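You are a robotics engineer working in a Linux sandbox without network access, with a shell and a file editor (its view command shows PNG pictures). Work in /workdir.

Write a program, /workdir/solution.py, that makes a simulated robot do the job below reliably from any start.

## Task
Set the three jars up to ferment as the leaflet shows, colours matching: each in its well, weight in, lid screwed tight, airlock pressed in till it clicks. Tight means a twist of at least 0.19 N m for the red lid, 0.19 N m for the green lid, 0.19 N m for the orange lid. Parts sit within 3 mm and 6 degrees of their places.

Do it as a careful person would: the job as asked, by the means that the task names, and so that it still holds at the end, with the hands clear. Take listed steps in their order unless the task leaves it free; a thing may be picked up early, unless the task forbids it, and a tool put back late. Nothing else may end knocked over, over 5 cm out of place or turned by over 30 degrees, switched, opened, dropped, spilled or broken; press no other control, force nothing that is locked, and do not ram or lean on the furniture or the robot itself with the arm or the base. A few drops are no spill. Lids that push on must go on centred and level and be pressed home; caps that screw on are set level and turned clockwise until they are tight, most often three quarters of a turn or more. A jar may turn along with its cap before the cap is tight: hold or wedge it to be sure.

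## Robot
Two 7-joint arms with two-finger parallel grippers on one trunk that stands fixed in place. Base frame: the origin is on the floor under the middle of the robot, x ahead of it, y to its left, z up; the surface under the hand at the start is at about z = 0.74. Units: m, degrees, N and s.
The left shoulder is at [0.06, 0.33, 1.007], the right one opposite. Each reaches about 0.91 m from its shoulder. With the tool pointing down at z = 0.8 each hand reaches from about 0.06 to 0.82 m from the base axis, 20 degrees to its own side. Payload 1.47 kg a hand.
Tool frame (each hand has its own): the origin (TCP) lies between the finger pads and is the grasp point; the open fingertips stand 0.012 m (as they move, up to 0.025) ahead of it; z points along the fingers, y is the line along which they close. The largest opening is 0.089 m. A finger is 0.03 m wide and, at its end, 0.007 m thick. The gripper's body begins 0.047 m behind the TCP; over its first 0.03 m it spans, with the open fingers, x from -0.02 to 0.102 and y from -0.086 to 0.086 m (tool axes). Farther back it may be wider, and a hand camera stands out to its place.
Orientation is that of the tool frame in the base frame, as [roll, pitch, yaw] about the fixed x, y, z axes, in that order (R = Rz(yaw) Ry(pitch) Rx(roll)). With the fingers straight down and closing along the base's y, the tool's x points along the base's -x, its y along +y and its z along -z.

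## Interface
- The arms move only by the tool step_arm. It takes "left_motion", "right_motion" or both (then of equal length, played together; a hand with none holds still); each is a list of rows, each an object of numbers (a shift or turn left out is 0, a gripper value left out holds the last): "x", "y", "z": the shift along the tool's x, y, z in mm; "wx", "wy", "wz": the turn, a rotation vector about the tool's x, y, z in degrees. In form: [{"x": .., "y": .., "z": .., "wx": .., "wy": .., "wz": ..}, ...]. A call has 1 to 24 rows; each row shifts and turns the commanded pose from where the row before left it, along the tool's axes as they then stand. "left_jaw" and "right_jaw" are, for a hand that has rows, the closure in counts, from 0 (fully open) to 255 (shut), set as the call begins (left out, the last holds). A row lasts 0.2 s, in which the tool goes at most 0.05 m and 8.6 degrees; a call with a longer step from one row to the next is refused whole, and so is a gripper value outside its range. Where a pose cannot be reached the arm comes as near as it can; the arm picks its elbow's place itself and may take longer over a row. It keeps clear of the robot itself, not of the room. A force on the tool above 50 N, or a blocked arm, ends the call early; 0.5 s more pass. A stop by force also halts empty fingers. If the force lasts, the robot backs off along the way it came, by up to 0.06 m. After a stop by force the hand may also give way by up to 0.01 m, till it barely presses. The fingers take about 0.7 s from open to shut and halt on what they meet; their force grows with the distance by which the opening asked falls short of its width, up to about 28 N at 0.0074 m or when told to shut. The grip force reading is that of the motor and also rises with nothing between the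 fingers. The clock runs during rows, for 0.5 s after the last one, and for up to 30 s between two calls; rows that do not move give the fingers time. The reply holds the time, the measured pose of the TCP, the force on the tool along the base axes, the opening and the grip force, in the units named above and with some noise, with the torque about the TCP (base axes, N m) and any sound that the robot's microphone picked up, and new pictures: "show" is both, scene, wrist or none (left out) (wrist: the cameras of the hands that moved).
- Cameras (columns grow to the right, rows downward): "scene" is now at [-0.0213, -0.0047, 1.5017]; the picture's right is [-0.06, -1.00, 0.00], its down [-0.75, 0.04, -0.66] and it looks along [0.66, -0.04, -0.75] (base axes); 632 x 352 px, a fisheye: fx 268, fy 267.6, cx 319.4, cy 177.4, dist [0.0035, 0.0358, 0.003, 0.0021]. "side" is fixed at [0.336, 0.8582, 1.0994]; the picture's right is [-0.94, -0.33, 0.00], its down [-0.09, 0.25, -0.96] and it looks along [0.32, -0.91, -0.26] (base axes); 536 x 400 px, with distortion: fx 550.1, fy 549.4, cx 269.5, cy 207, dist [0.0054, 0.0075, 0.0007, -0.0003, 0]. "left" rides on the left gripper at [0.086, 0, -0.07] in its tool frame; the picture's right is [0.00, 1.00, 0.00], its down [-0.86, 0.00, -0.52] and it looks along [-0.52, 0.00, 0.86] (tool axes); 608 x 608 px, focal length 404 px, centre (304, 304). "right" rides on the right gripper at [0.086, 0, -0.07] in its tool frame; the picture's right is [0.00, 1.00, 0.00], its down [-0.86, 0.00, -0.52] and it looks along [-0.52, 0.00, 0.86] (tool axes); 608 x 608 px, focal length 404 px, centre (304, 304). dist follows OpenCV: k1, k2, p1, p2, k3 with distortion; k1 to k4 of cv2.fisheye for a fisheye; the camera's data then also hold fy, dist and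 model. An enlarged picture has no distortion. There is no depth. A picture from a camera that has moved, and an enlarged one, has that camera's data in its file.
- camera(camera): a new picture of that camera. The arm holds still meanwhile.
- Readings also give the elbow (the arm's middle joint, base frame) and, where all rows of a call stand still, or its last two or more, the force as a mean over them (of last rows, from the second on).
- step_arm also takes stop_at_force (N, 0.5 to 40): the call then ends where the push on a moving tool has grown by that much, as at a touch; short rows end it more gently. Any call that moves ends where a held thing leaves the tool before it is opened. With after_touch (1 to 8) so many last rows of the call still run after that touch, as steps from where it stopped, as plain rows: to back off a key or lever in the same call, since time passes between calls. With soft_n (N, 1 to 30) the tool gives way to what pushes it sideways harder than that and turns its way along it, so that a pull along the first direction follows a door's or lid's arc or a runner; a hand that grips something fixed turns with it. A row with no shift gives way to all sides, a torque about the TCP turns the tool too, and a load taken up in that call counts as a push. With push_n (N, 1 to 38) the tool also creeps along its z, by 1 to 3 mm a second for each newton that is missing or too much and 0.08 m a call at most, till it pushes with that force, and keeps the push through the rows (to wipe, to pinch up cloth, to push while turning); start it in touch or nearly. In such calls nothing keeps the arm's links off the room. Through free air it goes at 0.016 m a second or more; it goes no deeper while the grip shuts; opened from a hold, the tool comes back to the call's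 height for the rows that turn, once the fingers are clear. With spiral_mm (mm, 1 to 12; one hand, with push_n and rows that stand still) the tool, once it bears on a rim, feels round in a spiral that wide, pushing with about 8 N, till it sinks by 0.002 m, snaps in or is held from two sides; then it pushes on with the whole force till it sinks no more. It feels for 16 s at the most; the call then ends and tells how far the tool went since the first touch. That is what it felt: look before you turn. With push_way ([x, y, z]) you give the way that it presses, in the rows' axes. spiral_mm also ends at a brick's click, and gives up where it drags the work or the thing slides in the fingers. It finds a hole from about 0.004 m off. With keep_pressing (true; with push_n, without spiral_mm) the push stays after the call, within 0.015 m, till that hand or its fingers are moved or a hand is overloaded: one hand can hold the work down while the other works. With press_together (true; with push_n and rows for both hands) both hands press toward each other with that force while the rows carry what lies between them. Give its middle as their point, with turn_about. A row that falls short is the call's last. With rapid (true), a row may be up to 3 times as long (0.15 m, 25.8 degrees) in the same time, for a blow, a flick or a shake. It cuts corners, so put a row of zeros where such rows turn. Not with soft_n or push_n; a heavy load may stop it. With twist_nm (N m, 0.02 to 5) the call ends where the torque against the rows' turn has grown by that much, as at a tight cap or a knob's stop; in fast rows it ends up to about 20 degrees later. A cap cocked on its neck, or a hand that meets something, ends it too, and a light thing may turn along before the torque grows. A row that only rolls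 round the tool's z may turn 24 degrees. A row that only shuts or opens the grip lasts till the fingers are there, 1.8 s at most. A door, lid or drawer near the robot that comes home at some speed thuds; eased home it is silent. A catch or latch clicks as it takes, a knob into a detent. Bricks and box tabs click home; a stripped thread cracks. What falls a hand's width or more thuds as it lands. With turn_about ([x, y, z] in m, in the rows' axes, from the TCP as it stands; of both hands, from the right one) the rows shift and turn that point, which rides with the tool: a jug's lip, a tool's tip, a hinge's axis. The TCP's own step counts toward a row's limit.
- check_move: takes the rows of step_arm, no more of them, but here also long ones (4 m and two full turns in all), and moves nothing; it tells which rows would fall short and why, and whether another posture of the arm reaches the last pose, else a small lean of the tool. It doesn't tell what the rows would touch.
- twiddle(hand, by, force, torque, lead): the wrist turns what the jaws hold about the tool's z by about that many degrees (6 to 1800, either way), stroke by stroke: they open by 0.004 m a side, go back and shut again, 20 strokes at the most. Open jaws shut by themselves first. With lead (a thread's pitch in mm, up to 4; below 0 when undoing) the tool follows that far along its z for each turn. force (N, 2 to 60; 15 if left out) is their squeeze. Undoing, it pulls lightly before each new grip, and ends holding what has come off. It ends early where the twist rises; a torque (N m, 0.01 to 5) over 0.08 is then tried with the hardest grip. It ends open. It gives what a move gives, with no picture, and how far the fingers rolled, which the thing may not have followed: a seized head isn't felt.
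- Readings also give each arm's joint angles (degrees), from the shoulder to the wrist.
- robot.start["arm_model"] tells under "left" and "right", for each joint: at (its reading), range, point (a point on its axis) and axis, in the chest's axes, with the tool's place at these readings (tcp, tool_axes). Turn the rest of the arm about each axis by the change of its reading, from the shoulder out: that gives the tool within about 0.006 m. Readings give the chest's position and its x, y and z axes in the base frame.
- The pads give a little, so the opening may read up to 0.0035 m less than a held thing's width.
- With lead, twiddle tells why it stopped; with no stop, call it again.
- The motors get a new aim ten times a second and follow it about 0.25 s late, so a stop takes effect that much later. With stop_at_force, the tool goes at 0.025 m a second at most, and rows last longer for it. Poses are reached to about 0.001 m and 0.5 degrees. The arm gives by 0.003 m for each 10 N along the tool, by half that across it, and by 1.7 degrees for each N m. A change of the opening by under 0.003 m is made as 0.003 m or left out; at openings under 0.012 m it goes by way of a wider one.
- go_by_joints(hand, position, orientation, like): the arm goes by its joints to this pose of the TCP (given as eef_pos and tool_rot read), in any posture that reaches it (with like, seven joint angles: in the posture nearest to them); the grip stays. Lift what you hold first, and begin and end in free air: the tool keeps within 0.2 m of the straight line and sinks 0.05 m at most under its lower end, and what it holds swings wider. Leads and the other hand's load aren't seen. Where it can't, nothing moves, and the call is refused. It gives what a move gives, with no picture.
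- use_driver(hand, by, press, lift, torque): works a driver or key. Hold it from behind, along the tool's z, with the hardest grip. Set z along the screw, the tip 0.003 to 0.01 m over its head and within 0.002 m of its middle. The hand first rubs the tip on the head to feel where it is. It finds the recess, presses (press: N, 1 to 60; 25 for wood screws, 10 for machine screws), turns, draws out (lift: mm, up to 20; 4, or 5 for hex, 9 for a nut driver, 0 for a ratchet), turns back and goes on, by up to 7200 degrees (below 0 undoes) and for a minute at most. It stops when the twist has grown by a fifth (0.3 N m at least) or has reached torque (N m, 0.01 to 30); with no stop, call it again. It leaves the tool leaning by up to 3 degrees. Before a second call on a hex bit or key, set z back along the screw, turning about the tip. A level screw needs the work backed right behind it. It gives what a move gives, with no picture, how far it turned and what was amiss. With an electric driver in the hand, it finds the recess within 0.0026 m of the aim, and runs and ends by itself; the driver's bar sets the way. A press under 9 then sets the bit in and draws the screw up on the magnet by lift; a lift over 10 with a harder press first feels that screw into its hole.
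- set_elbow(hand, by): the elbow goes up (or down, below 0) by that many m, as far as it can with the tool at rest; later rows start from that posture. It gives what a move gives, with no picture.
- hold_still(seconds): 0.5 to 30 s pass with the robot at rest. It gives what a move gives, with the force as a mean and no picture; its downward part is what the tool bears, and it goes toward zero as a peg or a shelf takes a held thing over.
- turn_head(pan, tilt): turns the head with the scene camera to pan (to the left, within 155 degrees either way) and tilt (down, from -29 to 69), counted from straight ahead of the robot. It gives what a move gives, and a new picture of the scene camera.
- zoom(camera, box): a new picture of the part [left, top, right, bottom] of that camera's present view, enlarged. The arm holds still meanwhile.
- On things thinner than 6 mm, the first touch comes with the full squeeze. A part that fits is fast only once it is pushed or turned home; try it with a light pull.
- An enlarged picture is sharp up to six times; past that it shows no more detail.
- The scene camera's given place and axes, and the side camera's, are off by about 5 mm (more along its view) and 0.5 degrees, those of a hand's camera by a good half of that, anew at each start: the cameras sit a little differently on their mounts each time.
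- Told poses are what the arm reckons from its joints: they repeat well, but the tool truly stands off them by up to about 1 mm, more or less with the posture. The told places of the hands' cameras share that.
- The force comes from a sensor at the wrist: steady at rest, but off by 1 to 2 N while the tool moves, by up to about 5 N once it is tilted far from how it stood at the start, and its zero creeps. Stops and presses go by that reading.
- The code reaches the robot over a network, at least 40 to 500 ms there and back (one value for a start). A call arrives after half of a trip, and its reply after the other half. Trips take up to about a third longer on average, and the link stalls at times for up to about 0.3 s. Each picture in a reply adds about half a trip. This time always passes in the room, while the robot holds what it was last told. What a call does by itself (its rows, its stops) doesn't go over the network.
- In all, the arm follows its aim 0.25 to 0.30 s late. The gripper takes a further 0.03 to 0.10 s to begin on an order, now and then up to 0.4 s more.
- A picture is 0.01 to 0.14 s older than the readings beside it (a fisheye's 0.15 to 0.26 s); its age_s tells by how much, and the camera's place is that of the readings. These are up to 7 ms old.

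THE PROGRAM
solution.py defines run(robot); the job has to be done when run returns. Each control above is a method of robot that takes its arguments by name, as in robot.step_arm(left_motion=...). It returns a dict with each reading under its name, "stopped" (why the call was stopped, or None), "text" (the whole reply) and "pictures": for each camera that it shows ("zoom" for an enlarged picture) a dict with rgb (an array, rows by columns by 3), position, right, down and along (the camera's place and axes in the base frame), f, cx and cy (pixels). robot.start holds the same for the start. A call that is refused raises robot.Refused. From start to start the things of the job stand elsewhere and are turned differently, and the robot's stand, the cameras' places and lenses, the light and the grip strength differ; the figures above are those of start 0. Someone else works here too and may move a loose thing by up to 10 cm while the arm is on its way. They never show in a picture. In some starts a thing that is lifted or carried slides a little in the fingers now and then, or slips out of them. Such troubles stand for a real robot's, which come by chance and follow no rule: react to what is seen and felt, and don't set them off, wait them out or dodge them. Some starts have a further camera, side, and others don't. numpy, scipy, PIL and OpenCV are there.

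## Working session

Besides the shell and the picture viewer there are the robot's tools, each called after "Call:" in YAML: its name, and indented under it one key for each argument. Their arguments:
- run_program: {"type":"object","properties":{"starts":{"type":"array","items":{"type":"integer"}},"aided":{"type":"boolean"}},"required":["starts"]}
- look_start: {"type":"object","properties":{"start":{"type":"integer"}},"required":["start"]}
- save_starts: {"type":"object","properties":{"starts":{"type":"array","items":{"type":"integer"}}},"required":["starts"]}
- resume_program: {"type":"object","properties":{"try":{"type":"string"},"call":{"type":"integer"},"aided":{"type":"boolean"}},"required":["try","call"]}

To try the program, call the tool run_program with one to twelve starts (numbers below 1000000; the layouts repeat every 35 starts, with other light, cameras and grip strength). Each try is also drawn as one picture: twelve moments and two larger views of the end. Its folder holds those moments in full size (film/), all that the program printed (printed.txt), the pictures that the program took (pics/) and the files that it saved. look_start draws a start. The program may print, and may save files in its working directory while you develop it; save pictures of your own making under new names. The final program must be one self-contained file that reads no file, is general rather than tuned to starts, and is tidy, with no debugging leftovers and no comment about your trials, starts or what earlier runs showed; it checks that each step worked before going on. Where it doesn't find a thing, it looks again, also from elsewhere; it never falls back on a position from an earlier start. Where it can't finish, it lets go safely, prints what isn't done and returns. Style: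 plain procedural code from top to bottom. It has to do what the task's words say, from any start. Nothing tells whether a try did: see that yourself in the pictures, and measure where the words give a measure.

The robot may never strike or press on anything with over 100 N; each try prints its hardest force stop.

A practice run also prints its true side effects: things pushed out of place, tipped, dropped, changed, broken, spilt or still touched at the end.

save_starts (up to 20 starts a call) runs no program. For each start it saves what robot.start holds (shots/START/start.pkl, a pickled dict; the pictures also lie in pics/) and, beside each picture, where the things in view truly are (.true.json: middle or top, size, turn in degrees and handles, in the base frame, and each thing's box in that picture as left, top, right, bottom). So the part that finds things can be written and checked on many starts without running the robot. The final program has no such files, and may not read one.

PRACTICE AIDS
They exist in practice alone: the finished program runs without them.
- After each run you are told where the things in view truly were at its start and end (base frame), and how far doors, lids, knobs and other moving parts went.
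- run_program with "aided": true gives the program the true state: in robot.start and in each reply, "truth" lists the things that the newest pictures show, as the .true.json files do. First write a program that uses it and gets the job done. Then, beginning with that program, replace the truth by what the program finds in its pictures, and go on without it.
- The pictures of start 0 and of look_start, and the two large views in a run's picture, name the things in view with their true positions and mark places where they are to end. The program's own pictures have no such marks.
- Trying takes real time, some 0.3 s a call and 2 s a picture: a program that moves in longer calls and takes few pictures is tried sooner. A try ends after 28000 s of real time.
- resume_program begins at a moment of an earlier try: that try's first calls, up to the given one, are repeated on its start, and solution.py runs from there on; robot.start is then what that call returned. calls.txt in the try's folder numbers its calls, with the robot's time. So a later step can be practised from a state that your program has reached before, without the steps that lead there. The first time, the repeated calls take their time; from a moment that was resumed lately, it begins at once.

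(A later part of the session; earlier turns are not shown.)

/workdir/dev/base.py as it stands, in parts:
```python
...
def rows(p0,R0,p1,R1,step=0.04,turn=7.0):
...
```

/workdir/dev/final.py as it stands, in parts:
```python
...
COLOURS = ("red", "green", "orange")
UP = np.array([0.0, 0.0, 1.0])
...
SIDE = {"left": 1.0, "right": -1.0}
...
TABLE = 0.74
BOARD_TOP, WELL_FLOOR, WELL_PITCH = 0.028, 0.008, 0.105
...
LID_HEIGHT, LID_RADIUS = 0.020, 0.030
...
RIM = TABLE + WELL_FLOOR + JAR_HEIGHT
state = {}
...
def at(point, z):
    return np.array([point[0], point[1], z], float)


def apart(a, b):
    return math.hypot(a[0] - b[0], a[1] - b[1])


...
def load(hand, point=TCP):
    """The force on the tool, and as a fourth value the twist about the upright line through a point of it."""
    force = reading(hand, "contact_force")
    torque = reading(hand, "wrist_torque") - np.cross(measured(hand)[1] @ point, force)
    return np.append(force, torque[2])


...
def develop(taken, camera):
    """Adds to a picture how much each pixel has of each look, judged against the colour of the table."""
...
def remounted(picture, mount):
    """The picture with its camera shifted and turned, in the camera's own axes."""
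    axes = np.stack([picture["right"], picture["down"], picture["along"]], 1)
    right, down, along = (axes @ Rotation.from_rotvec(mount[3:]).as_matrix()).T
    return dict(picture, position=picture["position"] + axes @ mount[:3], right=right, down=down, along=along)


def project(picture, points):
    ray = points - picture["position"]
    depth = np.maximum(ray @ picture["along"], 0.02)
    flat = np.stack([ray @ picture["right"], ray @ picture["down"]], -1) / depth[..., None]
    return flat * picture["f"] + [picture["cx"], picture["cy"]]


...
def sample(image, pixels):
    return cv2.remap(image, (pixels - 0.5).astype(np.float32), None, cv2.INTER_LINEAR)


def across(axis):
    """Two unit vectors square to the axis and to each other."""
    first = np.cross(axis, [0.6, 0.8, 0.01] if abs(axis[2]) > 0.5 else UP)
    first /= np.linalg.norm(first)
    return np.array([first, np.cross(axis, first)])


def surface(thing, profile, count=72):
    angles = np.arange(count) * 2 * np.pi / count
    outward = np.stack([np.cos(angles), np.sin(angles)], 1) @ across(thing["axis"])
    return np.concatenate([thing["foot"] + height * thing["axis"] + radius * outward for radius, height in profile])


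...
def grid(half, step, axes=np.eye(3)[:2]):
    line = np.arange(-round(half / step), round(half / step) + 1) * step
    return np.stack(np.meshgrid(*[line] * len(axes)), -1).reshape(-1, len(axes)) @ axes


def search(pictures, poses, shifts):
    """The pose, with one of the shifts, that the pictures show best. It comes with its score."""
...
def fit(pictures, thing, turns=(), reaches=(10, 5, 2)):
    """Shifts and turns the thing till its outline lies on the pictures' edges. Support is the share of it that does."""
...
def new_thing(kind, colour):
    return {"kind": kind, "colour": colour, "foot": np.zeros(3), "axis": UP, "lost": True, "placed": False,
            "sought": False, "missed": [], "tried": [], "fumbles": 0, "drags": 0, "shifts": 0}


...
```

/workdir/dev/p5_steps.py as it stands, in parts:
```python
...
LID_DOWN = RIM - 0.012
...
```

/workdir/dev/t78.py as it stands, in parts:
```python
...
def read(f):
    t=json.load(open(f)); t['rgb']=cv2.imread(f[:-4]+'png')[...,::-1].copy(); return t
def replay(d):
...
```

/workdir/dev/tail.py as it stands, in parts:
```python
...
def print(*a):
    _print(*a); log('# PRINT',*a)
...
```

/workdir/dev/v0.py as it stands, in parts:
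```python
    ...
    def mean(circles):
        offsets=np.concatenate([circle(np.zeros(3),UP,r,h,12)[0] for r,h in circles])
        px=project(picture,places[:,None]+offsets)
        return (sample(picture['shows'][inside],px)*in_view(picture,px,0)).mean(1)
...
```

View /workdir/dev/m1.png

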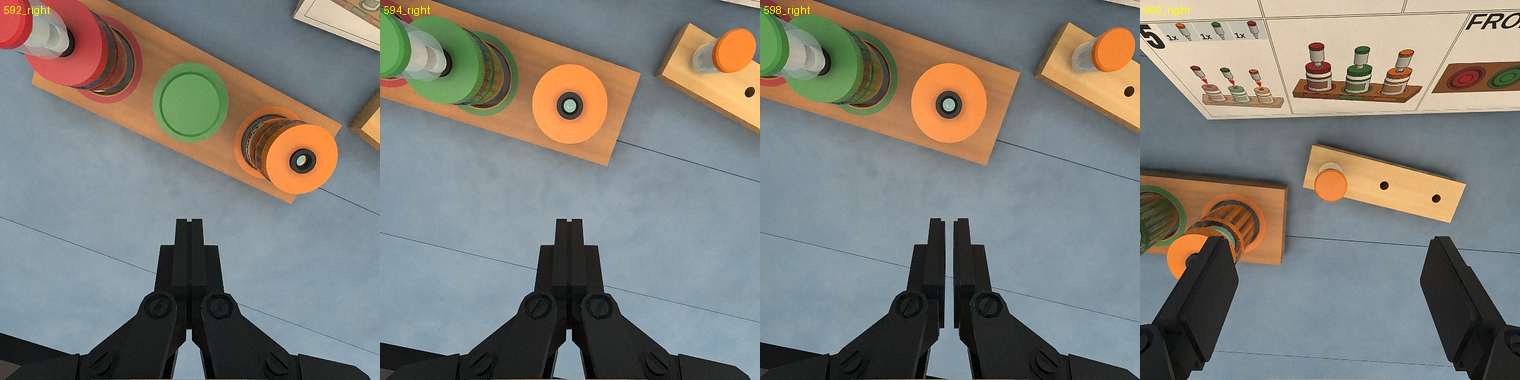

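View /workdir/dev/m2.png

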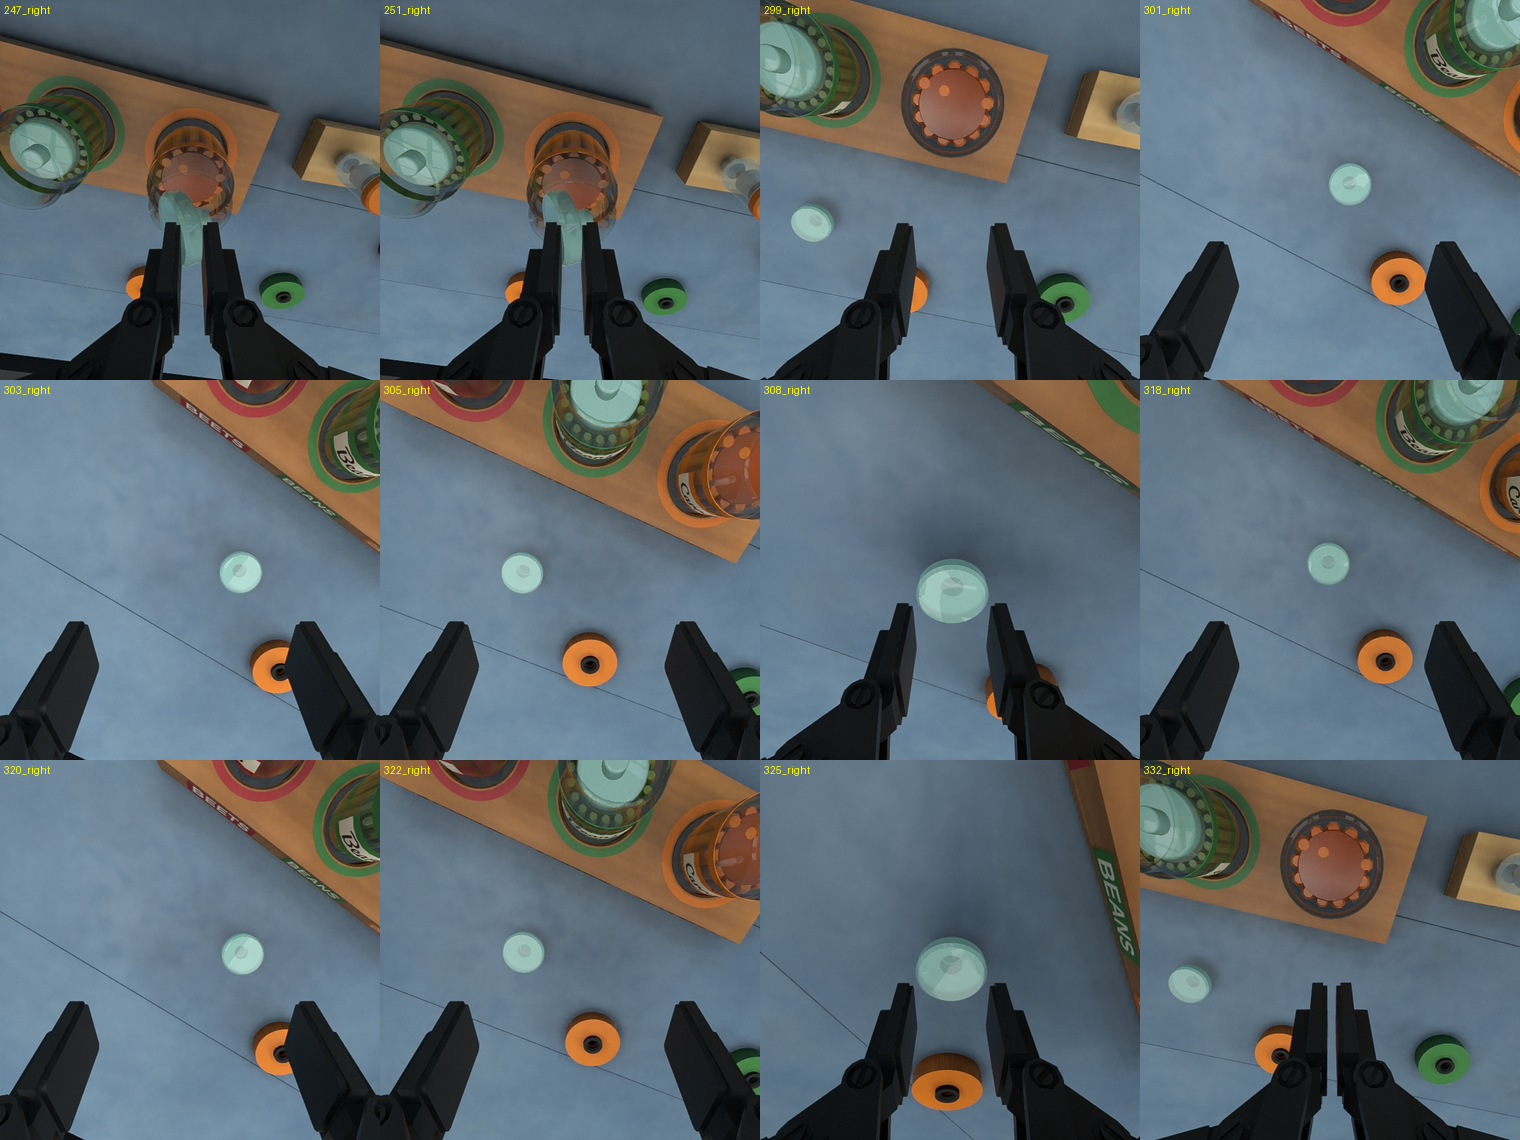

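```bash
cd /workdir; cat dev/p2_vision.py
```

```text
# ---------------------------------------------------------------------------------------- seeing

# A thing is a dict of kind, colour, foot and axis. Its shape is a list of convex turned parts:
# (radius, height above the foot) pairs, and the look of that part, with {} for the thing's colour.
RING = [(0.0429, 0.0)], "{}"
BAND = [(0.032, 0.074), (0.032, 0.081)], "{} jar"
GLASS = [(0.0309, 0.005), (0.0309, 0.087), (0.0266, 0.108)], "grey"
DISC = [(0.0194, 0.0), (0.02055, 0.0012), (0.02055, 0.0088), (0.0194, 0.010)], "glass"
SKIRT = [(0.03025, 0.0), (0.03025, 0.0158)], "{}"
GROMMET = [(0.0104, 0.016), (0.0104, 0.020)], "dark"
CAP = [(0.0165, 0.075), (0.0165, 0.081), (0.0145, 0.083)], "{}"
SHAPE = {
    "well": [RING, ([(0.036, 0.0002)], None)],
    "jar": [([(0.026, 0.004), (0.026, 0.068)], "{} jar"), BAND],
    "mouth": [GLASS, ([(0.024, 0.070)], None)],
    "weight": [DISC, ([(0.007, 0.010), (0.007, 0.022)], "glass")],
    "lid": [SKIRT, GROMMET],
    "airlock": [CAP, ([(0.014, 0.038), (0.014, 0.075)], "white"), ([(0.008, 0.016), (0.008, 0.038)], "white"),
                ([(0.0045, 0.0), (0.0045, 0.016)], "white")],
}
EDGES = {"well": [RING], "jar": [BAND], "mouth": [GLASS], "weight": [DISC], "lid": [SKIRT, GROMMET], "airlock": [CAP]}
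OUTLINE_POINTS = 90
# The tilts at which a thing comes to rest, each with the height of its foot above the table.
RESTS = {
    "well": [(0, BOARD_TOP)],
    "jar": [(0, 0.0), (90, JAR_RADIUS), (36, 0.023)],
    "weight": [(0, 0.0), (90, 0.021), (139, 0.021), (180, 0.022)],
    "lid": [(0, 0.0), (90, LID_RADIUS), (180, 0.020)],
    "airlock": [(0, AIRLOCK_FOOT), (88, 0.014)],
}


def ramp(values, low, high):
    return np.clip((values - low) / (high - low), 0.0, 1.0)


def develop(taken, camera):
    """Adds to a picture how much each pixel has of each look, judged against the colour of the table."""
    picture = {key: np.array(taken[key], float) for key in ("position", "right", "down", "along", "f", "cx", "cy")}
    smooth = cv2.GaussianBlur(taken["rgb"].astype(np.float32), (0, 0), 0.8)
    if camera not in state["table"]:
        lit = smooth[smooth[..., 1] > 0.6 * np.median(smooth[..., 1])]
        blue = np.log((lit[:, 2] + 6) / (lit[:, 0] + 6))
        state["table"][camera] = np.median(lit[abs(blue - np.percentile(blue, 80)) < 0.12], 0)
    r, g, b = np.moveaxis(np.log((smooth + 6) / (state["table"][camera] + 6)), -1, 0)
    light, warm, yellow = g, r - g, g - b
    # Where the red channel is overexposed it is taken to be as strong as the rest of the hue suggests.
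    warm = warm + np.maximum(0.85 * yellow - warm, 0) * ramp(smooth[..., 0], 245, 252)
    picture["hue"] = smooth / state["table"][camera] @ np.array([[0, 1, 0], [0.3, -1, 1], [0, 0, -1]], np.float32)
    wood = ramp(abs(warm - 0.48), 0.11, 0.07) * ramp(yellow, 0.33, 0.42)
    pale = ramp(yellow + np.maximum(warm, 0), 0.36, 0.27)
    orange = ramp(np.minimum(warm, yellow + 0.05), 0.53, 0.66)
    carrots = ramp(warm - 0.5 * yellow, 0.16, 0.3) * ramp(yellow - 0.15 * warm, 0.09, 0.16) * (1 - wood)
    picture["shows"] = {
        "red": ramp(warm - yellow, 0.35, 0.75),
        "green": ramp(yellow - 1.5 * warm, 0.4, 0.8),
        "orange": orange,
        "red jar": ramp(warm - yellow, 0.03, 0.18) * ramp(yellow - 0.15 * warm, 0.19, 0.12),
        "green jar": ramp(yellow, 0.17, 0.25) * ramp(yellow - warm, 0.02, 0.1) * ramp(warm, 0.37, 0.27),
        "orange jar": np.maximum(orange, carrots),
        "glass": ramp(yellow - warm, 0.04, 0.10) * pale * ramp(light, -0.65, -0.4),
        "grey": ramp(light, -0.1, -0.35) * ramp(warm, 0.5, 0.35) * ramp(yellow, 0.45, 0.3),
        "white": ramp(light, 0.0, 0.2) * ramp(warm, 0.03, 0.08) * ramp(warm + yellow, 0.75, 0.55),
        "dark": ramp(np.maximum(r, g), -0.15, -0.6),
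    }
    return picture


def remounted(picture, mount):
    """The picture with its camera shifted and turned, in the camera's own axes."""
    axes = np.stack([picture["right"], picture["down"], picture["along"]], 1)
    right, down, along = (axes @ Rotation.from_rotvec(mount[3:]).as_matrix()).T
    return dict(picture, position=picture["position"] + axes @ mount[:3], right=right, down=down, along=along)


def project(picture, points):
    ray = points - picture["position"]
    depth = np.maximum(ray @ picture["along"], 0.02)
    flat = np.stack([ray @ picture["right"], ray @ picture["down"]], -1) / depth[..., None]
    return flat * picture["f"] + [picture["cx"], picture["cy"]]


def in_view(picture, pixels, margin):
    return ((pixels > margin) & (pixels < np.array(picture["hue"].shape[1::-1]) - margin)).all(-1)


def sample(image, pixels):
    return cv2.remap(image, (pixels - 0.5).astype(np.float32), None, cv2.INTER_LINEAR)


def across(axis):
    """Two unit vectors square to the axis and to each other."""
    first = np.cross(axis, [0.6, 0.8, 0.01] if abs(axis[2]) > 0.5 else UP)
    first /= np.linalg.norm(first)
    return np.array([first, np.cross(axis, first)])


def surface(thing, profile, count=72):
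    angles = np.arange(count) * 2 * np.pi / count
    outward = np.stack([np.cos(angles), np.sin(angles)], 1) @ across(thing["axis"])
    return np.concatenate([thing["foot"] + height * thing["axis"] + radius * outward for radius, height in profile])


def middle(thing):
    """The middle of a thing's main part."""
    return thing["foot"] + thing["axis"] * np.mean([height for _, height in SHAPE[thing["kind"]][0][0]])


def upright(thing):
    return thing["axis"][2] > math.cos(math.radians(5))


def rings(thing):
    """The thing's outer shape as (radius, height) pairs."""
    if thing["kind"] == "jar":
        return [(JAR_RADIUS, 0.0), (JAR_RADIUS, 0.044), (JAR_RADIUS, 0.087), (0.027, JAR_HEIGHT)]
    return [ring for profile, _ in SHAPE[thing["kind"]] for ring in profile]


def hull(thing):
    return surface(thing, rings(thing), 16)


def likeness(picture, thing, shifts):
    """How well the picture shows the thing, from 0 to 1, at each of these shifts of its place."""
    centre = project(picture, middle(thing))
    spots = project(picture, middle(thing) + shifts)
    if not in_view(picture, spots, -40).any():
        return np.zeros(len(shifts))
    pieces = []
    for part in SHAPE[thing["kind"]]:
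        points, look = surface(thing, part[0], 24), part[1] and part[1].format(thing["colour"])
        staves = [points[[k, (k + 1) % 24, 24 + k, 24 + (k + 1) % 24]] for k in range(24)] if part is BAND else [points]
        nearness = points.mean(0) @ (picture["position"] - middle(thing))
        pieces += [(nearness, project(picture, stave) - centre, look) for stave in staves]
    looks = list(dict.fromkeys([None] + [look for _, _, look in pieces]))
    size = max(np.abs(corners).max() for _, corners, _ in pieces)
    scale = min(1.0, 40 / size)
    border = int(size * scale / 6) + 2
    half = int(size * scale) + border + 1
    drawing = np.zeros((2 * half + 1, 2 * half + 1), np.uint8)
    for _, corners, look in sorted(pieces, key=lambda piece: piece[0]):
        outline = cv2.convexHull(np.round((corners * scale + half) * 16).astype(np.int32))
        cv2.fillConvexPoly(drawing, outline, looks.index(look), shift=4)
    spots = np.clip(spots, -200, 850) * scale
    corner = spots.min(0) - half - 1
    window = np.array([[scale, 0, scale / 2 - corner[0]], [0, scale, scale / 2 - corner[1]]])
    extent = tuple(int(v) for v in spots.max(0) - corner + half + 3)
    answers = []
    for number, look in enumerate(looks):
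        inside = (drawing == number).astype(np.float32)
        if look and inside.sum() > 0.04 * np.count_nonzero(drawing):
            around = cv2.dilate(inside, cv2.getStructuringElement(cv2.MORPH_ELLIPSE, (2 * border + 1,) * 2)) - inside
            seen = cv2.warpAffine(picture["shows"][look], window, extent)
            answers.append(cv2.matchTemplate(seen, inside / inside.sum() - around / around.sum(), cv2.TM_CCORR))
    return sample(np.mean(answers[:1] + answers, 0), (spots - corner - half + 0.5)[:, None])[:, 0]


def grid(half, step, axes=np.eye(3)[:2]):
    line = np.arange(-round(half / step), round(half / step) + 1) * step
    return np.stack(np.meshgrid(*[line] * len(axes)), -1).reshape(-1, len(axes)) @ axes


def search(pictures, poses, shifts):
    """The pose, with one of the shifts, that the pictures show best. It comes with its score."""
    best = None
    for pose in poses:
        scores = np.mean([likeness(picture, pose, shifts) for picture in pictures], 0)
        scores *= 1.0 if upright(pose) else 0.85
        if best is None or scores.max() > best["score"]:
            best = dict(pose, foot=pose["foot"] + shifts[scores.argmax()], score=float(scores.max()))
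    return best


def posed(thing, place, axis):
    """The thing with the middle of its main part at this place."""
    thing = dict(thing, axis=axis)
    return dict(thing, foot=thing["foot"] + place - middle(thing))


def seen_at(picture, pixel, z):
    """The point at this height that a pixel shows."""
    flat = (pixel - [picture["cx"], picture["cy"]]) / picture["f"]
    ray = picture["along"] + flat @ [picture["right"], picture["down"]]
    return picture["position"] + ray * (z - picture["position"][2]) / ray[2]


def resting_poses(thing, picture, pixel, rests, floor=TABLE, step=20):
    """The thing in each of these rests and in every direction, at this spot of the picture."""
    poses = []
    for tilt, height in rests:
        for heading in range(0, 360, step) if tilt % 180 else [0]:
            axis = UP * math.cos(math.radians(tilt)) + way(heading) * math.sin(math.radians(tilt))
            z = middle(dict(thing, foot=UP * (floor + height), axis=axis))[2]
            poses.append(posed(thing, seen_at(picture, pixel, z), axis))
    return poses


def on_table(point):
    return 0.27 < point[0] < 1.02 and abs(point[1]) < 0.66


def pixels_per_metre(picture):
    return picture["f"] / (picture["position"][2] - TABLE)


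def papers(picture):
    """The outlines of the large white patches."""
    white = (picture["shows"]["white"] > 0.5).astype(np.uint8)
    outlines = cv2.findContours(white, cv2.RETR_EXTERNAL, cv2.CHAIN_APPROX_NONE)[0]
    return [outline for outline in outlines if cv2.contourArea(outline) > (0.07 * pixels_per_metre(picture)) ** 2]


def covered(picture, outlines, margin):
    """A mask of the outlines' hulls, widened by so many m on the table."""
    mask = np.zeros(picture["hue"].shape[:2], np.float32)
    for outline in outlines:
        corners = cv2.convexHull(outline.astype(np.int32))
        cv2.fillConvexPoly(mask, corners, 1.0)
        cv2.polylines(mask, [corners], True, 1.0, 1 + int(2 * margin * pixels_per_metre(picture)))
    return mask


def sightings(picture, thing, others):
    """The places where the picture shows something like the thing, but for the others and the leaflet's drawings."""
    taken = covered(picture, [project(picture, hull(other)) for other in others], 0.0)
    paper = covered(picture, papers(picture), 0.006)
    reach, found = int(0.02 * pixels_per_metre(picture)), []
    look = SHAPE[thing["kind"]][0][1].format(thing["colour"])
    crowd = cv2.GaussianBlur(picture["shows"][look] * (1 - taken), (0, 0), reach / 2)
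    peaks = (crowd > 0.06) & (crowd >= cv2.dilate(crowd, np.ones((2 * reach + 1,) * 2, np.uint8)))
    pixels = cv2.connectedComponentsWithStats(peaks.astype(np.uint8))[3][1:]
    for pixel, rest in itertools.product(pixels, RESTS[thing["kind"]]):
        poses = resting_poses(thing, picture, pixel, [rest])
        if not on_table(middle(poses[0])):
            continue
        pose = search([picture], poses, grid(0.048 if thing["kind"] == "well" else 0.03, 0.002))
        if pose["score"] > 0.25:
            poses = resting_poses(thing, picture, project(picture, middle(pose)), [rest])
            pose = search([picture], poses, grid(0.012, 0.001))
            spots = project(picture, np.array([[middle(pose), at(pose["foot"], TABLE + 0.01)]]))
            if pose["score"] > 0.35 and sample(taken, spots)[0, 0] + sample(paper, spots)[0, 1] < 0.5:
                found.append(pose)
    return found


def find_edges(picture, thing, part, reach):
    """Pairs points of a part's outline with the edges that lie within so many pixels across it."""
    points = surface(thing, part[0])
    corners = cv2.convexHull(project(picture, points).astype(np.float32), returnPoints=False)[:, 0]
    loop = points[np.append(corners, corners[0])]
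    lengths = np.append(0, np.cumsum(np.linalg.norm(np.diff(project(picture, loop), axis=0), axis=1)))
    rows = np.arange(OUTLINE_POINTS)
    points = np.stack([np.interp(rows * lengths[-1] / OUTLINE_POINTS, lengths, column) for column in loop.T], 1)
    pixels = project(picture, points)
    normals = (np.roll(pixels, -1, 0) - np.roll(pixels, 1, 0)) @ [[0, -1], [1, 0]]
    normals /= np.linalg.norm(normals, axis=1, keepdims=True)
    steps = np.arange(-reach - 3, reach + 3.1, 0.5)
    lines = pixels[:, None] + steps[:, None] * normals[:, None]
    hues, own = sample(picture["hue"], lines), sample(picture["shows"][part[1].format(thing["colour"])], lines)
    change = np.linalg.norm(hues[:, 7:-3] - hues[:, 3:-7], axis=2)
    ends = own[:, :-10] - own[:, 10:]
    best = 1 + (change * (0.1 + np.maximum(ends, 0)))[:, 1:-1].argmax(1)
    for _ in range(2):
        best = np.clip(best + np.argmax([change[rows, best + k] for k in (-1, 0, 1)], 0) - 1, 1, change.shape[1] - 2)
    before, peak, after = (change[rows, best + k] for k in (-1, 0, 1))
    fine = 0.5 * (before - after) / np.minimum(before + after - 2 * peak, -1e-6)
    edges = pixels + (steps[best + 5] + 0.5 * np.clip(fine, -1, 1))[:, None] * normals
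    clear = (peak > 0.025) & (peak >= np.maximum(before, after)) & (ends[rows, best] > 0.15)
    clear &= in_view(picture, pixels, reach + 4)
    return points[clear], normals[clear], edges[clear]


def fit(pictures, thing, turns=(), reaches=(10, 5, 2)):
    """Shifts and turns the thing till its outline lies on the pictures' edges. Support is the share of it that does."""
    turns = 30 * np.reshape(turns, (-1, 3))
    for reach in reaches:
        pairs = [(picture, *find_edges(picture, thing, part, reach))
                 for picture in pictures for part in EDGES[thing["kind"]]]
        if sum(len(points) for _, points, _, _ in pairs) < 12:
            return dict(thing, support=0.0)
        centre = middle(thing)

        def misses(change):
            shift, turn = change[:3], change[3:] @ turns
            return np.concatenate([
                ((project(picture, points + shift + np.cross(turn, points - centre)) - edges) * normals).sum(1)
                for picture, points, normals, edges in pairs])

        solved = least_squares(misses, np.zeros(3 + len(turns)), loss="cauchy", f_scale=reach / 6, x_scale=0.001)
        thing = posed(thing, centre + solved.x[:3], Rotation.from_rotvec(solved.x[3:] @ turns).apply(thing["axis"]))
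    return dict(thing, support=np.count_nonzero(abs(solved.fun) < 0.8) / OUTLINE_POINTS / len(pairs))


def refind(picture, thing, spread):
    """The thing as the picture shows it, within so many m of where it is thought to be."""
    pose = search([picture], [thing], grid(spread, 0.001))
    fits = [fit([picture], pose, (), reaches) for reaches in ((10, 5, 2), (4, 2))]
    return max(fits, key=lambda fitted: fitted["support"])


def levelled(picture, thing, z):
    """The thing moved along the line of sight till its foot is at this height."""
    place = seen_at(picture, project(picture, middle(thing)), middle(thing)[2] + z - thing["foot"][2])
    return posed(thing, place, thing["axis"])


def afloat(thing):
    """How far the thing's lowest point is from a surface that could bear it."""
    floors = np.array([0.0, BOARD_TOP, {"jar": WELL_FLOOR, "airlock": AIRLOCK_FOOT}.get(thing["kind"], 0.0)])
    return np.abs(hull(thing)[:, 2].min() - TABLE - floors).min()


def study(pictures, thing):
    """Works out from two views how a thing lies that is not plainly upright."""
    pixel, found = project(pictures[0], middle(thing)), []
    # One end of a lying jar may have been taken for a standing one, so a jar is sought farther off as well.
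    spreads = (0.012, 0.036) if thing["kind"] == "jar" else (0.012,)
    for floor, rest, spread in itertools.product((TABLE, TABLE + BOARD_TOP), RESTS[thing["kind"]], spreads):
        pose = search(pictures, resting_poses(thing, pictures[0], pixel, [rest], floor, 10), grid(spread, 0.001))
        found.append((pose["score"], pose))
        for turns, doubt in (((), 0.0), (across(pose["axis"]), 0.04)):
            fitted = search(pictures, [fit(pictures, pose, turns, (12, 8, 5, 2))], np.zeros((1, 3)))
            merit = fitted["score"] + 0.3 * fitted["support"] - doubt - 20 * max(afloat(fitted) - 0.003, 0)
            found.append((merit, fitted))
    pose = max(found, key=lambda pair: pair[0])[1]
    return levelled(pictures[0], pose, pose["foot"][2] + max(0.0, TABLE - hull(pose)[:, 2].min()))
```

```bash
cd /workdir; cat dev/t78.py; cat dev/pic.py | head -40; cat runs/073_start6010/pics/594_right.json
```

```text
# weight offsets in the overlook pictures of a try without a log: the preparation is replayed from its pictures
import sys,glob,json,os
for f in ('p1_motion','p2_vision','p3_finding','p4_handling','p5_steps'): exec(open(f'/workdir/dev/{f}.py').read())
np.set_printoptions(precision=1,suppress=True,linewidth=200)
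def read(f):
    t=json.load(open(f)); t['rgb']=cv2.imread(f[:-4]+'png')[...,::-1].copy(); return t
def replay(d):
    F={k:[f for f in sorted(glob.glob(f'{d}/pics/*_{k}.json')) if not os.path.basename(f).startswith('000')] for k in ('zoom','left','right')}
    state.clear(); state.update(table={},fixtures=[],held=None,top=RIM+0.008,mount={h:np.zeros(6) for h in SIDE}); state['head shift']=np.zeros(3)
    state['wells']={c:new_thing('well',c) for c in COLOURS}; state['things']={}
    P=[develop(read(f),'scene') for f in F['zoom'][:2]]
    for w in state['wells'].values(): notice(P,w,FAINT)
    Q={h:list(F[h]) for h in SIDE}
    globals()['go_over']=lambda *a,**k:None
    globals()['photograph']=lambda h:remounted(develop(read(Q[h].pop(0)),h),state['mount'][h])
    calibrate('right'); calibrate('left')
    return sorted(Q['left']+Q['right'])
def offsets(d):
    out=[]
    for f in replay(d):
        t=json.load(open(f)); h=f[:-5].split('_')[-1]
        for c in COLOURS:
            if apart(t['position'],state['wells'][c]['foot'])<0.012:
                P=remounted(develop(read(f),h),state['mount'][h]); jar=new_thing('jar',c)
                if not sight_jar(P,jar): continue
                p=refind(P,dict(new_thing('weight',c),foot=jar['foot']+VEG_TOP*UP),0.008)
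                if p['score']>0.65 and p['support']>LIKELY:
                    w=levelled(P,p,jar['foot'][2]+VEG_TOP)['foot']; out.append((c,os.path.basename(f)[:-5],(w-jar['foot'])[:2]*1000,(jar['foot']-state['wells'][c]['foot'])[:2]*1000,P,jar['foot'],w))
    return out
if __name__=='__main__':
    for d in sorted(sum([glob.glob(f'/workdir/runs/{r}*') for r in sys.argv[1:]],[])):
        O=offsets(d); print(os.path.basename(d))
        for c in COLOURS: print('  ',c,' '.join(f'{n[:5]}{o}' for k,n,o,*_ in O if k==c),flush=True)
import json,glob,cv2,numpy as np
from scipy.optimize import least_squares
def rundir(n): return glob.glob(f'/workdir/runs/{n:03d}_*')[0]
def loadpic(n,k):
    f=glob.glob(rundir(n)+f'/pics/{k:03d}_*.json')[0] if isinstance(k,int) else rundir(n)+f'/pics/{k}.json'
    return loadf(f)
def loadf(f):
    d={a:(np.array(b) if isinstance(b,list) else b) for a,b in json.load(open(f)).items()}
    d['rgb']=cv2.imread(f[:-5]+'.png')[...,::-1].copy(); return d
def proj(pic,P):
    d=np.asarray(P,float)-pic['position']; z=d@pic['along']
    return np.stack([pic['cx']+pic['f']*(d@pic['right'])/z,pic['cy']+pic['f']*(d@pic['down'])/z],-1)
def back(pic,u,v,z):
    d=pic['along']+(u-pic['cx'])/pic['f']*pic['right']+(v-pic['cy'])/pic['f']*pic['down']
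    return pic['position']+d*(z-pic['position'][2])/d[2]
def circ(c,r,z,n=180):
    a=np.linspace(0,2*np.pi,n); return np.stack([c[0]+r*np.cos(a),c[1]+r*np.sin(a),np.full(n,z)],1)
def draw(pic,curves,k=2,gain=1.0):
    im=cv2.resize(cv2.convertScaleAbs(pic['rgb'][...,::-1],alpha=gain),None,fx=k,fy=k,interpolation=cv2.INTER_CUBIC)
    for c in curves:
        for u,v in proj(pic,c): cv2.circle(im,(int(u*k),int(v*k)),1,(0,255,255),-1)
    return im
{"position": [0.7009, -0.1494, 1.0708], "right": [0.2739, -0.9618, -0.0003], "down": [-0.9077, -0.2586, 0.3304], "along": [-0.3178, -0.0903, -0.9439], "f": 403.8, "cx": 304.0, "cy": 304.0, "age_s": 0.03}
```

```bash
cd /workdir/dev; cat > t90.py <<'E'
import sys
sys.argv=sys.argv[:1]
exec(open('t78.py').read().split("if __name__")[0])
d='/workdir/runs/073_start6010'
Fs=replay(d)
print(state['table'])
tiles=[]
for f in Fs:
    t=json.load(open(f)); h=f[:-5].split('_')[-1]
    for c in COLOURS:
        if h=='right' and apart(t['position'],state['wells'][c]['foot'])<0.012 and int(os.path.basename(f)[:3])>400:
            P=remounted(develop(read(f),h),state['mount'][h]); lid=new_thing('lid',c); w=state['wells'][c]['foot']
            poses=[dict(lid,foot=at(w,z),axis=UP) for z in (LID_DOWN,LID_DOWN+.006,RIM)]
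            p=search([P],poses,grid(.025,.001)); q=fit([P],p,across(UP))
            seen=search([P],poses[:1],grid(.03,.001))
            hole = project(P, seen["foot"] + LID_HEIGHT * UP + grid(0.006, 0.001))
            print(c,os.path.basename(f),'score %.2f support %.2f'%(p['score'],q['support']),'off %.1f'%(1000*apart(seen['foot'],w)),'hole %.2f'%sample(P['shows'][c],hole[None]).mean())
            if c=='orange':
                u,v=project(P,at(w,RIM)).astype(int)
                rgb=read(f)['rgb'][v-130:v+130,u-130:u+130]; m=(P['shows']['orange'][v-130:v+130,u-130:u+130]*255).astype(np.uint8)
                tiles.append(np.concatenate([rgb,np.dstack([m]*3)],0))
cv2.imwrite('m1.png',np.concatenate(tiles,1)[...,::-1])
E
python3 t90.py
```

```text
Traceback (most recent call last):
  File "/workdir/dev/t90.py", line 5, in <module>
    Fs=replay(d)
  File "<string>", line 16, in replay
  File "<string>", line 185, in calibrate
Trouble: the wells are not seen well enough
```

View /workdir/dev/m1.png

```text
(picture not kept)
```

```bash
cd /workdir; ls runs/073_start6010/pics | grep png | head -40 | tr '\n' ' '; echo; ls runs/073_start6000/pics | grep png | head -30 | tr '\n' ' '; python3 - <<'E'
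import json,glob
for f in sorted(glob.glob('/workdir/runs/073_start6010/pics/0[0-7]*.json')):
    t=json.load(open(f)); print(f.split('/')[-1],t['position'],t['along'])
E
```

```text
000_left.png 000_right.png 000_scene.png 000_side.png 004_scene.png 005_zoom.png 006_zoom.png 007_scene.png 008_zoom.png 009_zoom.png 010_scene.png 011_zoom.png 012_zoom.png 014_left.png 017_left.png 019_left.png 022_left.png 024_left.png 027_left.png 031_right.png 033_right.png 036_right.png 038_right.png 041_right.png 044_right.png 046_right.png 049_right.png 053_left.png 056_left.png 058_left.png 061_left.png 063_left.png 066_left.png 069_left.png 075_left.png 079_left.png 091_left.png 093_left.png 095_left.png 099_left.png 
000_left.png 000_right.png 000_scene.png 000_side.png 004_scene.png 005_zoom.png 006_zoom.png 007_scene.png 008_zoom.png 009_zoom.png 011_right.png 014_right.png 016_right.png 019_right.png 022_right.png 026_left.png 028_left.png 031_left.png 033_left.png 036_left.png 038_left.png 042_left.png 048_left.png 052_left.png 066_left.png 068_left.png 070_left.png 074_left.png 080_left.png 085_left.png 000_left.json [0.3548, 0.137, 1.0878] [0.5164, 0.0005, -0.8563]
000_right.json [0.3184, -0.2236, 1.099] [0.5163, -0.0004, -0.8564]
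000_scene.json [-0.0179, 0.0118, 1.5084] [0.7158, 0.1002, -0.6911]
000_side.json [0.4849, -0.956, 1.1889] [0.1645, 0.9119, -0.3761]
004_scene.json [-0.0207, -0.0, 1.5023] [0.6703, -0.0007, -0.7421]
005_zoom.json [-0.0207, -0.0001, 1.5023] [0.6703, -0.0008, -0.7421]
006_zoom.json [-0.0207, -0.0001, 1.5023] [0.6703, -0.0008, -0.7421]
007_scene.json [-0.0316, 0.0406, 1.5023] [0.5808, 0.3347, -0.7421]
008_zoom.json [-0.0316, 0.0406, 1.5023] [0.5807, 0.3348, -0.7421]
009_zoom.json [-0.0316, 0.0406, 1.5023] [0.5807, 0.3348, -0.7421]
010_scene.json [-0.0316, -0.0406, 1.5023] [0.5806, -0.335, -0.7421]
011_zoom.json [-0.0316, -0.0406, 1.5023] [0.5806, -0.3351, -0.7421]
012_zoom.json [-0.0316, -0.0406, 1.5023] [0.5806, -0.3351, -0.7421]
014_left.json [0.8429, 0.5146, 0.9956] [-0.2741, -0.0617, -0.9598]
017_left.json [0.8436, 0.2974, 0.9967] [-0.2764, 0.0126, -0.961]
019_left.json [0.8411, 0.0805, 0.9972] [-0.2668, 0.0838, -0.9601]
022_left.json [0.5601, 0.5229, 0.9961] [-0.2589, -0.0994, -0.9608]
024_left.json [0.5652, 0.2949, 0.9968] [-0.2807, 0.0165, -0.9597]
027_left.json [0.5562, 0.0711, 0.9975] [-0.2437, 0.1269, -0.9616]
031_right.json [0.844, -0.5142, 0.9965] [-0.2711, 0.0625, -0.9605]
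033_right.json [0.8439, -0.2982, 0.9966] [-0.2744, -0.0098, -0.9616]
036_right.json [0.8422, -0.0805, 0.9967] [-0.2656, -0.0812, -0.9607]
038_right.json [0.6817, -0.1787, 1.06] [-0.2575, -0.112, -0.9598]
041_right.json [0.6118, -0.1711, 1.0408] [0.0586, 0.5113, -0.8574]
044_right.json [0.6927, -0.0545, 1.0488] [-0.3906, -0.1644, -0.9058]
046_right.json [0.553, -0.0346, 1.0415] [0.4186, -0.3059, -0.8551]
049_right.json [0.8351, -0.3393, 0.9982] [-0.2771, 0.0017, -0.9609]
053_left.json [0.6804, 0.0691, 1.0613] [-0.239, 0.1459, -0.96]
056_left.json [0.5462, -0.0549, 1.0392] [0.4558, 0.2447, -0.8558]
058_left.json [0.6897, -0.0564, 1.0494] [-0.3624, 0.2245, -0.9047]
061_left.json [0.625, 0.0706, 1.0413] [-0.0153, -0.5157, -0.8567]
063_left.json [0.6955, -0.1517, 0.9955] [-0.2596, 0.1978, -0.9453]
066_left.json [0.7371, 0.1922, 0.997] [-0.2743, 0.0538, -0.9602]
069_left.json [0.7208, 0.1935, 0.9875] [-0.1196, 0.0335, -0.9923]
075_left.json [0.7221, 0.1936, 0.9746] [-0.1215, 0.0329, -0.992]
079_left.json [0.7366, -0.1821, 0.9757] [-0.1007, 0.0753, -0.992]
```

```bash
cd /workdir/dev; python3 - <<'E'
s=open('t78.py').read()
s=s.replace("    Q={h:list(F[h]) for h in SIDE}\n","    Q={h:list(itertools.dropwhile(lambda f:json.load(open(f))['position'][2]<1.03,F[h])) for h in SIDE}\n")
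open('t78.py','w').write(s)
E
python3 t90.py
```

```text
{'scene': array([105.1, 130.4, 146.2], dtype=float32), 'right': array([136.5, 154.7, 165.4], dtype=float32), 'left': array([108.6, 126. , 137.8], dtype=float32)}
orange 457_right.json score 0.74 support 1.00 off 3.2 hole 0.00
red 460_right.json score 0.83 support 1.00 off 3.6 hole 0.00
red 498_right.json score 0.50 support 0.43 off 3.6 hole 0.99
red 522_right.json score 0.50 support 0.49 off 3.6 hole 0.99
green 524_right.json score 0.82 support 1.00 off 4.5 hole 0.00
green 568_right.json score 0.50 support 0.48 off 4.5 hole 1.00
green 592_right.json score 0.50 support 0.50 off 4.5 hole 1.00
orange 594_right.json score 0.54 support 0.88 off 4.5 hole 0.00
orange 598_right.json score 0.65 support 1.00 off 4.5 hole 0.00
orange 631_right.json score 0.37 support 0.22 off 4.1 hole 0.37
orange 635_right.json score 0.40 support 0.23 off 4.5 hole 0.52
```

View /workdir/dev/m1.png

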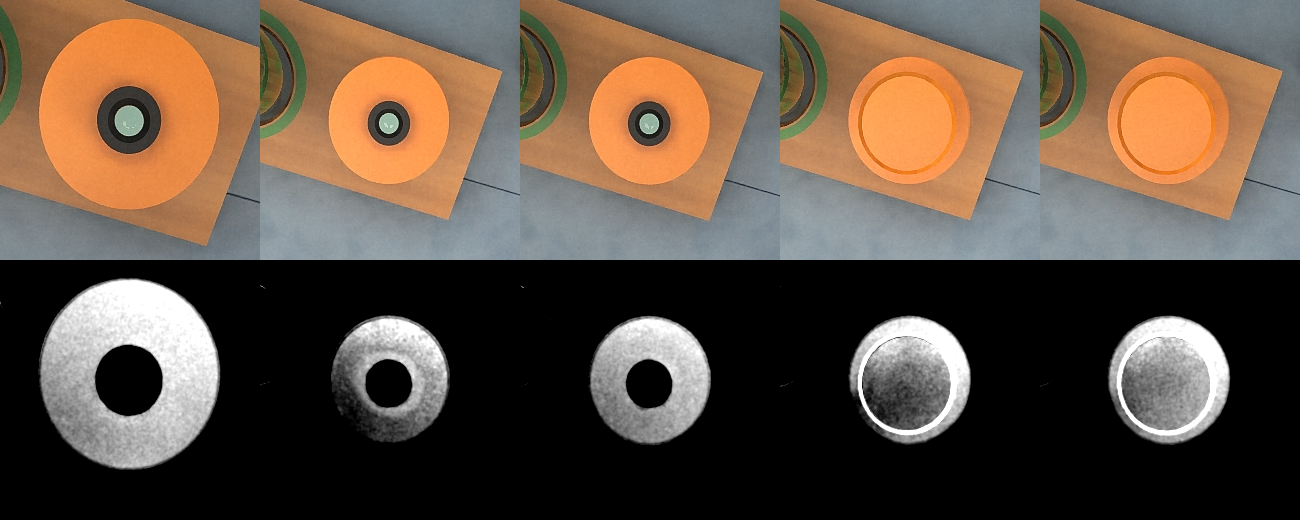

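```bash
cd /workdir/dev; nproc; ls ../runs | cut -c1-3 | sort | uniq -c | awk '{printf "%s:%s ",$2,$1}'; echo; cat > t91.py <<'E'
import sys,pickle
from multiprocessing import Pool
args=sys.argv[1:]; sys.argv=sys.argv[:1]
exec(open('t78.py').read().split("if __name__")[0])
def one(d):
    try: Fs=replay(d)
    except Exception as e: return d,None
    out=[]
    for f in Fs:
        t=json.load(open(f)); h=f[:-5].split('_')[-1]
        for c in COLOURS:
            if h=='right' and apart(t['position'],state['wells'][c]['foot'])<0.012: out.append((c,f))
    return d,dict(table=dict(state['table']),mount=dict(state['mount']),wells={c:w['foot'] for c,w in state['wells'].items()},over=out)
if __name__=='__main__':
    ds=sorted(sum([glob.glob(f'/workdir/runs/{r}*') for r in args],[]))
    with Pool(os.cpu_count()) as p: R=dict(p.map(one,ds,1))
    print(len(R),[d for d in R if R[d] is None]); pickle.dump({d:r for d,r in R.items() if r},open('over.pkl','wb'))
E
export OMP_NUM_THREADS=1 OPENBLAS_NUM_THREADS=1; time python3 t91.py 046 050 051 052 053 064 069 073
```

```text
2
002:1 003:1 004:1 005:1 006:1 007:1 008:3 009:4 010:3 011:3 012:4 013:3 014:1 015:6 016:1 017:1 018:1 019:1 020:1 021:8 024:1 025:1 026:10 027:10 028:1 029:1 030:1 031:10 032:1 033:1 034:10 035:12 036:1 037:1 038:1 039:1 040:1 041:12 042:12 043:1 044:12 045:1 046:12 047:1 048:4 049:12 050:12 051:12 052:1 053:1 054:1 055:1 056:1 057:1 058:2 059:1 060:4 061:1 062:1 063:8 064:12 065:1 066:1 067:8 068:4 069:12 070:1 071:1 072:10 073:12 
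74 ['/workdir/runs/052_start2105', '/workdir/runs/053_start2105']
real	0m41.435s
user	1m13.435s
sys	0m4.736s
```

```bash
cd /workdir/dev; cat > t92.py <<'E'
import sys,pickle
from multiprocessing import Pool
args=sys.argv[1:]; sys.argv=sys.argv[:1]
exec(open('t78.py').read().split("if __name__")[0])
R=pickle.load(open('over.pkl','rb'))
def one(d):
    r=R[d]; state.update(table=r['table'],mount=r['mount']); rows=[]
    for c,f in r['over']:
        if c!='orange': continue
        T=read(f); P=remounted(develop(T,'right'),r['mount']['right']); w=r['wells'][c]
        sm=cv2.GaussianBlur(T['rgb'].astype(np.float32),(0,0),.8)
        def ring(rad,z):
            px=project(P,surface(dict(foot=at(w,z),axis=UP),[(rad,0)])); return sample(sm,px[None])[0]
        lidpx=ring(0.020,LID_DOWN+.016); gro=ring(0.008,LID_DOWN+.02)
        if np.median(lidpx[:,0]/(lidpx[:,2]+1))<1.9 or np.std(lidpx[:,1])>20: continue
        has_cap=np.median(gro[:,0])>120
        lid=new_thing('lid',c); poses=[dict(lid,foot=at(w,z),axis=UP) for z in (LID_DOWN,LID_DOWN+.006,RIM)]
        p=search([P],poses,grid(.025,.001)); seen=search([P],poses[:1],grid(.03,.001))
        hole = project(P, seen["foot"] + LID_HEIGHT * UP + grid(0.006, 0.001))
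        mid=(r['wells']['green']+w)/2; n=np.cross(UP,(w-r['wells']['green'])/.105)
        wood=np.concatenate([sample(sm,project(P,at(mid+s*0.04*n,TABLE+BOARD_TOP)+grid(.004,.001))[None])[0] for s in(-1,1)]+[sample(sm,project(P,at(w+(w-mid)*1.05,TABLE+BOARD_TOP)+grid(.004,.001))[None])[0]])
        def wy(px):
            rr,g,b=np.log((px+6)/(r['table']['right']+6)).T; return np.median(px[:,0]),np.median(rr-g),np.median(g-b),np.median(g)
        rows.append((os.path.basename(d),os.path.basename(f)[:3],bool(has_cap),p['score'],float(sample(P['shows'][c],hole[None]).mean()),wy(gro if has_cap else lidpx),wy(wood),r['table']['right']))
    return rows
if __name__=='__main__':
    with Pool(2) as p: rows=sum(p.map(one,list(R),1),[])
    pickle.dump(rows,open('orange.pkl','wb'))
    f=lambda t:'R%3.0f w%.2f y%.2f l%.2f'%t
    print('lids');  L=sorted([r for r in rows if not r[2]],key=lambda r:r[3])
    for r in L[:12]: print(r[0],r[1],'score %.2f'%r[3],f(r[5]),'| wood',f(r[6]),r[7])
    print('caps');  C=sorted([r for r in rows if r[2]],key=lambda r:r[4])
    for r in C[:12]: print(r[0],r[1],'hole %.2f'%r[4],f(r[5]),'| wood',f(r[6]),r[7])
    W=np.array([r[6] for r in rows]); print(len(L),len(C),'wood pct',np.round(np.percentile(W,[0,5,50,95,100],axis=0),2).tolist())
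    W=np.array([r[5] for r in rows]); print('orange pct',np.round(np.percentile(W,[0,5,50,95,100],axis=0),2).tolist())
E
export OMP_NUM_THREADS=1 OPENBLAS_NUM_THREADS=1; time python3 t92.py
```

```text
lids
051_start2104 280 score 0.06 R 92 w0.60 y0.41 l-0.68 | wood R127 w0.49 y0.49 l-0.20 [ 94.7 118.9 135.7]
064_start4003 486 score 0.07 R 67 w0.54 y0.31 l-0.69 | wood R113 w0.48 y0.49 l-0.20 [ 85.8  96.9 110.1]
069_start5005 412 score 0.07 R 77 w0.50 y0.36 l-0.83 | wood R125 w0.49 y0.53 l-0.39 [113.5 130.1 143.6]
064_start4003 464 score 0.09 R 68 w0.54 y0.29 l-0.66 | wood R116 w0.48 y0.48 l-0.18 [ 85.8  96.9 110.1]
050_start1021 228 score 0.10 R 70 w0.51 y0.33 l-0.71 | wood R122 w0.50 y0.51 l-0.27 [ 95.7 111.8 119.9]
073_start6010 594 score 0.54 R254 w0.59 y0.68 l0.02 | wood R194 w0.47 y0.46 l-0.11 [136.5 154.7 165.4]
046_start20 592 score 0.59 R226 w0.61 y0.72 l-0.01 | wood R165 w0.47 y0.50 l-0.14 [121.2 140.1 159. ]
050_start33 630 score 0.59 R255 w0.58 y0.69 l-0.06 | wood R198 w0.46 y0.45 l-0.18 [149.9 179.9 205.5]
051_start2119 541 score 0.65 R220 w0.62 y0.63 l-0.07 | wood R158 w0.45 y0.42 l-0.20 [123.4 146.7 160.1]
073_start6010 598 score 0.65 R249 w0.62 y0.68 l-0.04 | wood R183 w0.47 y0.46 l-0.17 [136.5 154.7 165.4]
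046_start20 484 score 0.67 R226 w0.62 y0.75 l-0.02 | wood R167 w0.48 y0.51 l-0.13 [121.2 140.1 159. ]
051_start2107 549 score 0.67 R255 w0.60 y0.74 l0.04 | wood R192 w0.45 y0.47 l-0.06 [131.3 149.5 165.1]
caps
046_start21 555 hole 0.00 R152 w0.25 y0.17 l-0.21 | wood R176 w0.48 y0.50 l-0.14 [125.6 143.4 160.4]
046_start21 671 hole 0.00 R140 w0.26 y0.17 l-0.26 | wood R175 w0.48 y0.50 l-0.14 [125.6 143.4 160.4]
046_start29 208 hole 0.00 R135 w-0.04 y0.18 l0.26 | wood R148 w0.51 y0.55 l-0.19 [107.  124.8 139.2]
046_start29 381 hole 0.00 R132 w-0.03 y0.18 l0.24 | wood R142 w0.51 y0.55 l-0.22 [107.  124.8 139.2]
050_start32 240 hole 0.00 R153 w-0.06 y0.17 l0.29 | wood R167 w0.48 y0.50 l-0.14 [120.5 134.4 147.3]
050_start32 400 hole 0.00 R157 w-0.06 y0.17 l0.32 | wood R170 w0.48 y0.50 l-0.12 [120.5 134.4 147.3]
064_start4000 503 hole 0.00 R137 w0.29 y0.19 l-0.28 | wood R156 w0.49 y0.48 l-0.22 [121.2 137.9 153.4]
064_start4000 648 hole 0.00 R153 w0.41 y0.25 l-0.16 | wood R176 w0.48 y0.47 l-0.09 [121.2 137.9 153.4]
064_start4015 281 hole 0.00 R124 w-0.05 y0.19 l0.22 | wood R151 w0.49 y0.51 l-0.16 [106.3 125.6 139.1]
069_start5005 271 hole 0.00 R130 w-0.06 y0.18 l0.18 | wood R144 w0.49 y0.52 l-0.26 [113.5 130.1 143.6]
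069_start5006 259 hole 0.00 R133 w-0.04 y0.18 l0.17 | wood R149 w0.50 y0.55 l-0.26 [116.1 134.5 144.6]
069_start5006 404 hole 0.00 R136 w-0.05 y0.18 l0.20 | wood R150 w0.50 y0.55 l-0.25 [116.1 134.5 144.6]
138 165 wood pct [[103.7, 0.45, 0.41, -0.39], [120.87, 0.46, 0.45, -0.3], [149.95, 0.49, 0.51, -0.17], [182.96, 0.51, 0.55, -0.06], [197.54, 0.52, 0.56, 0.04]]
orange pct [[66.77, -0.07, 0.17, -0.83], [131.53, -0.05, 0.17, -0.39], [198.49, 0.66, 0.75, -0.04], [253.77, 0.7, 0.92, 0.24], [254.8, 0.79, 0.95, 0.46]]
real	0m12.401s
user	0m21.271s
sys	0m2.174s
```

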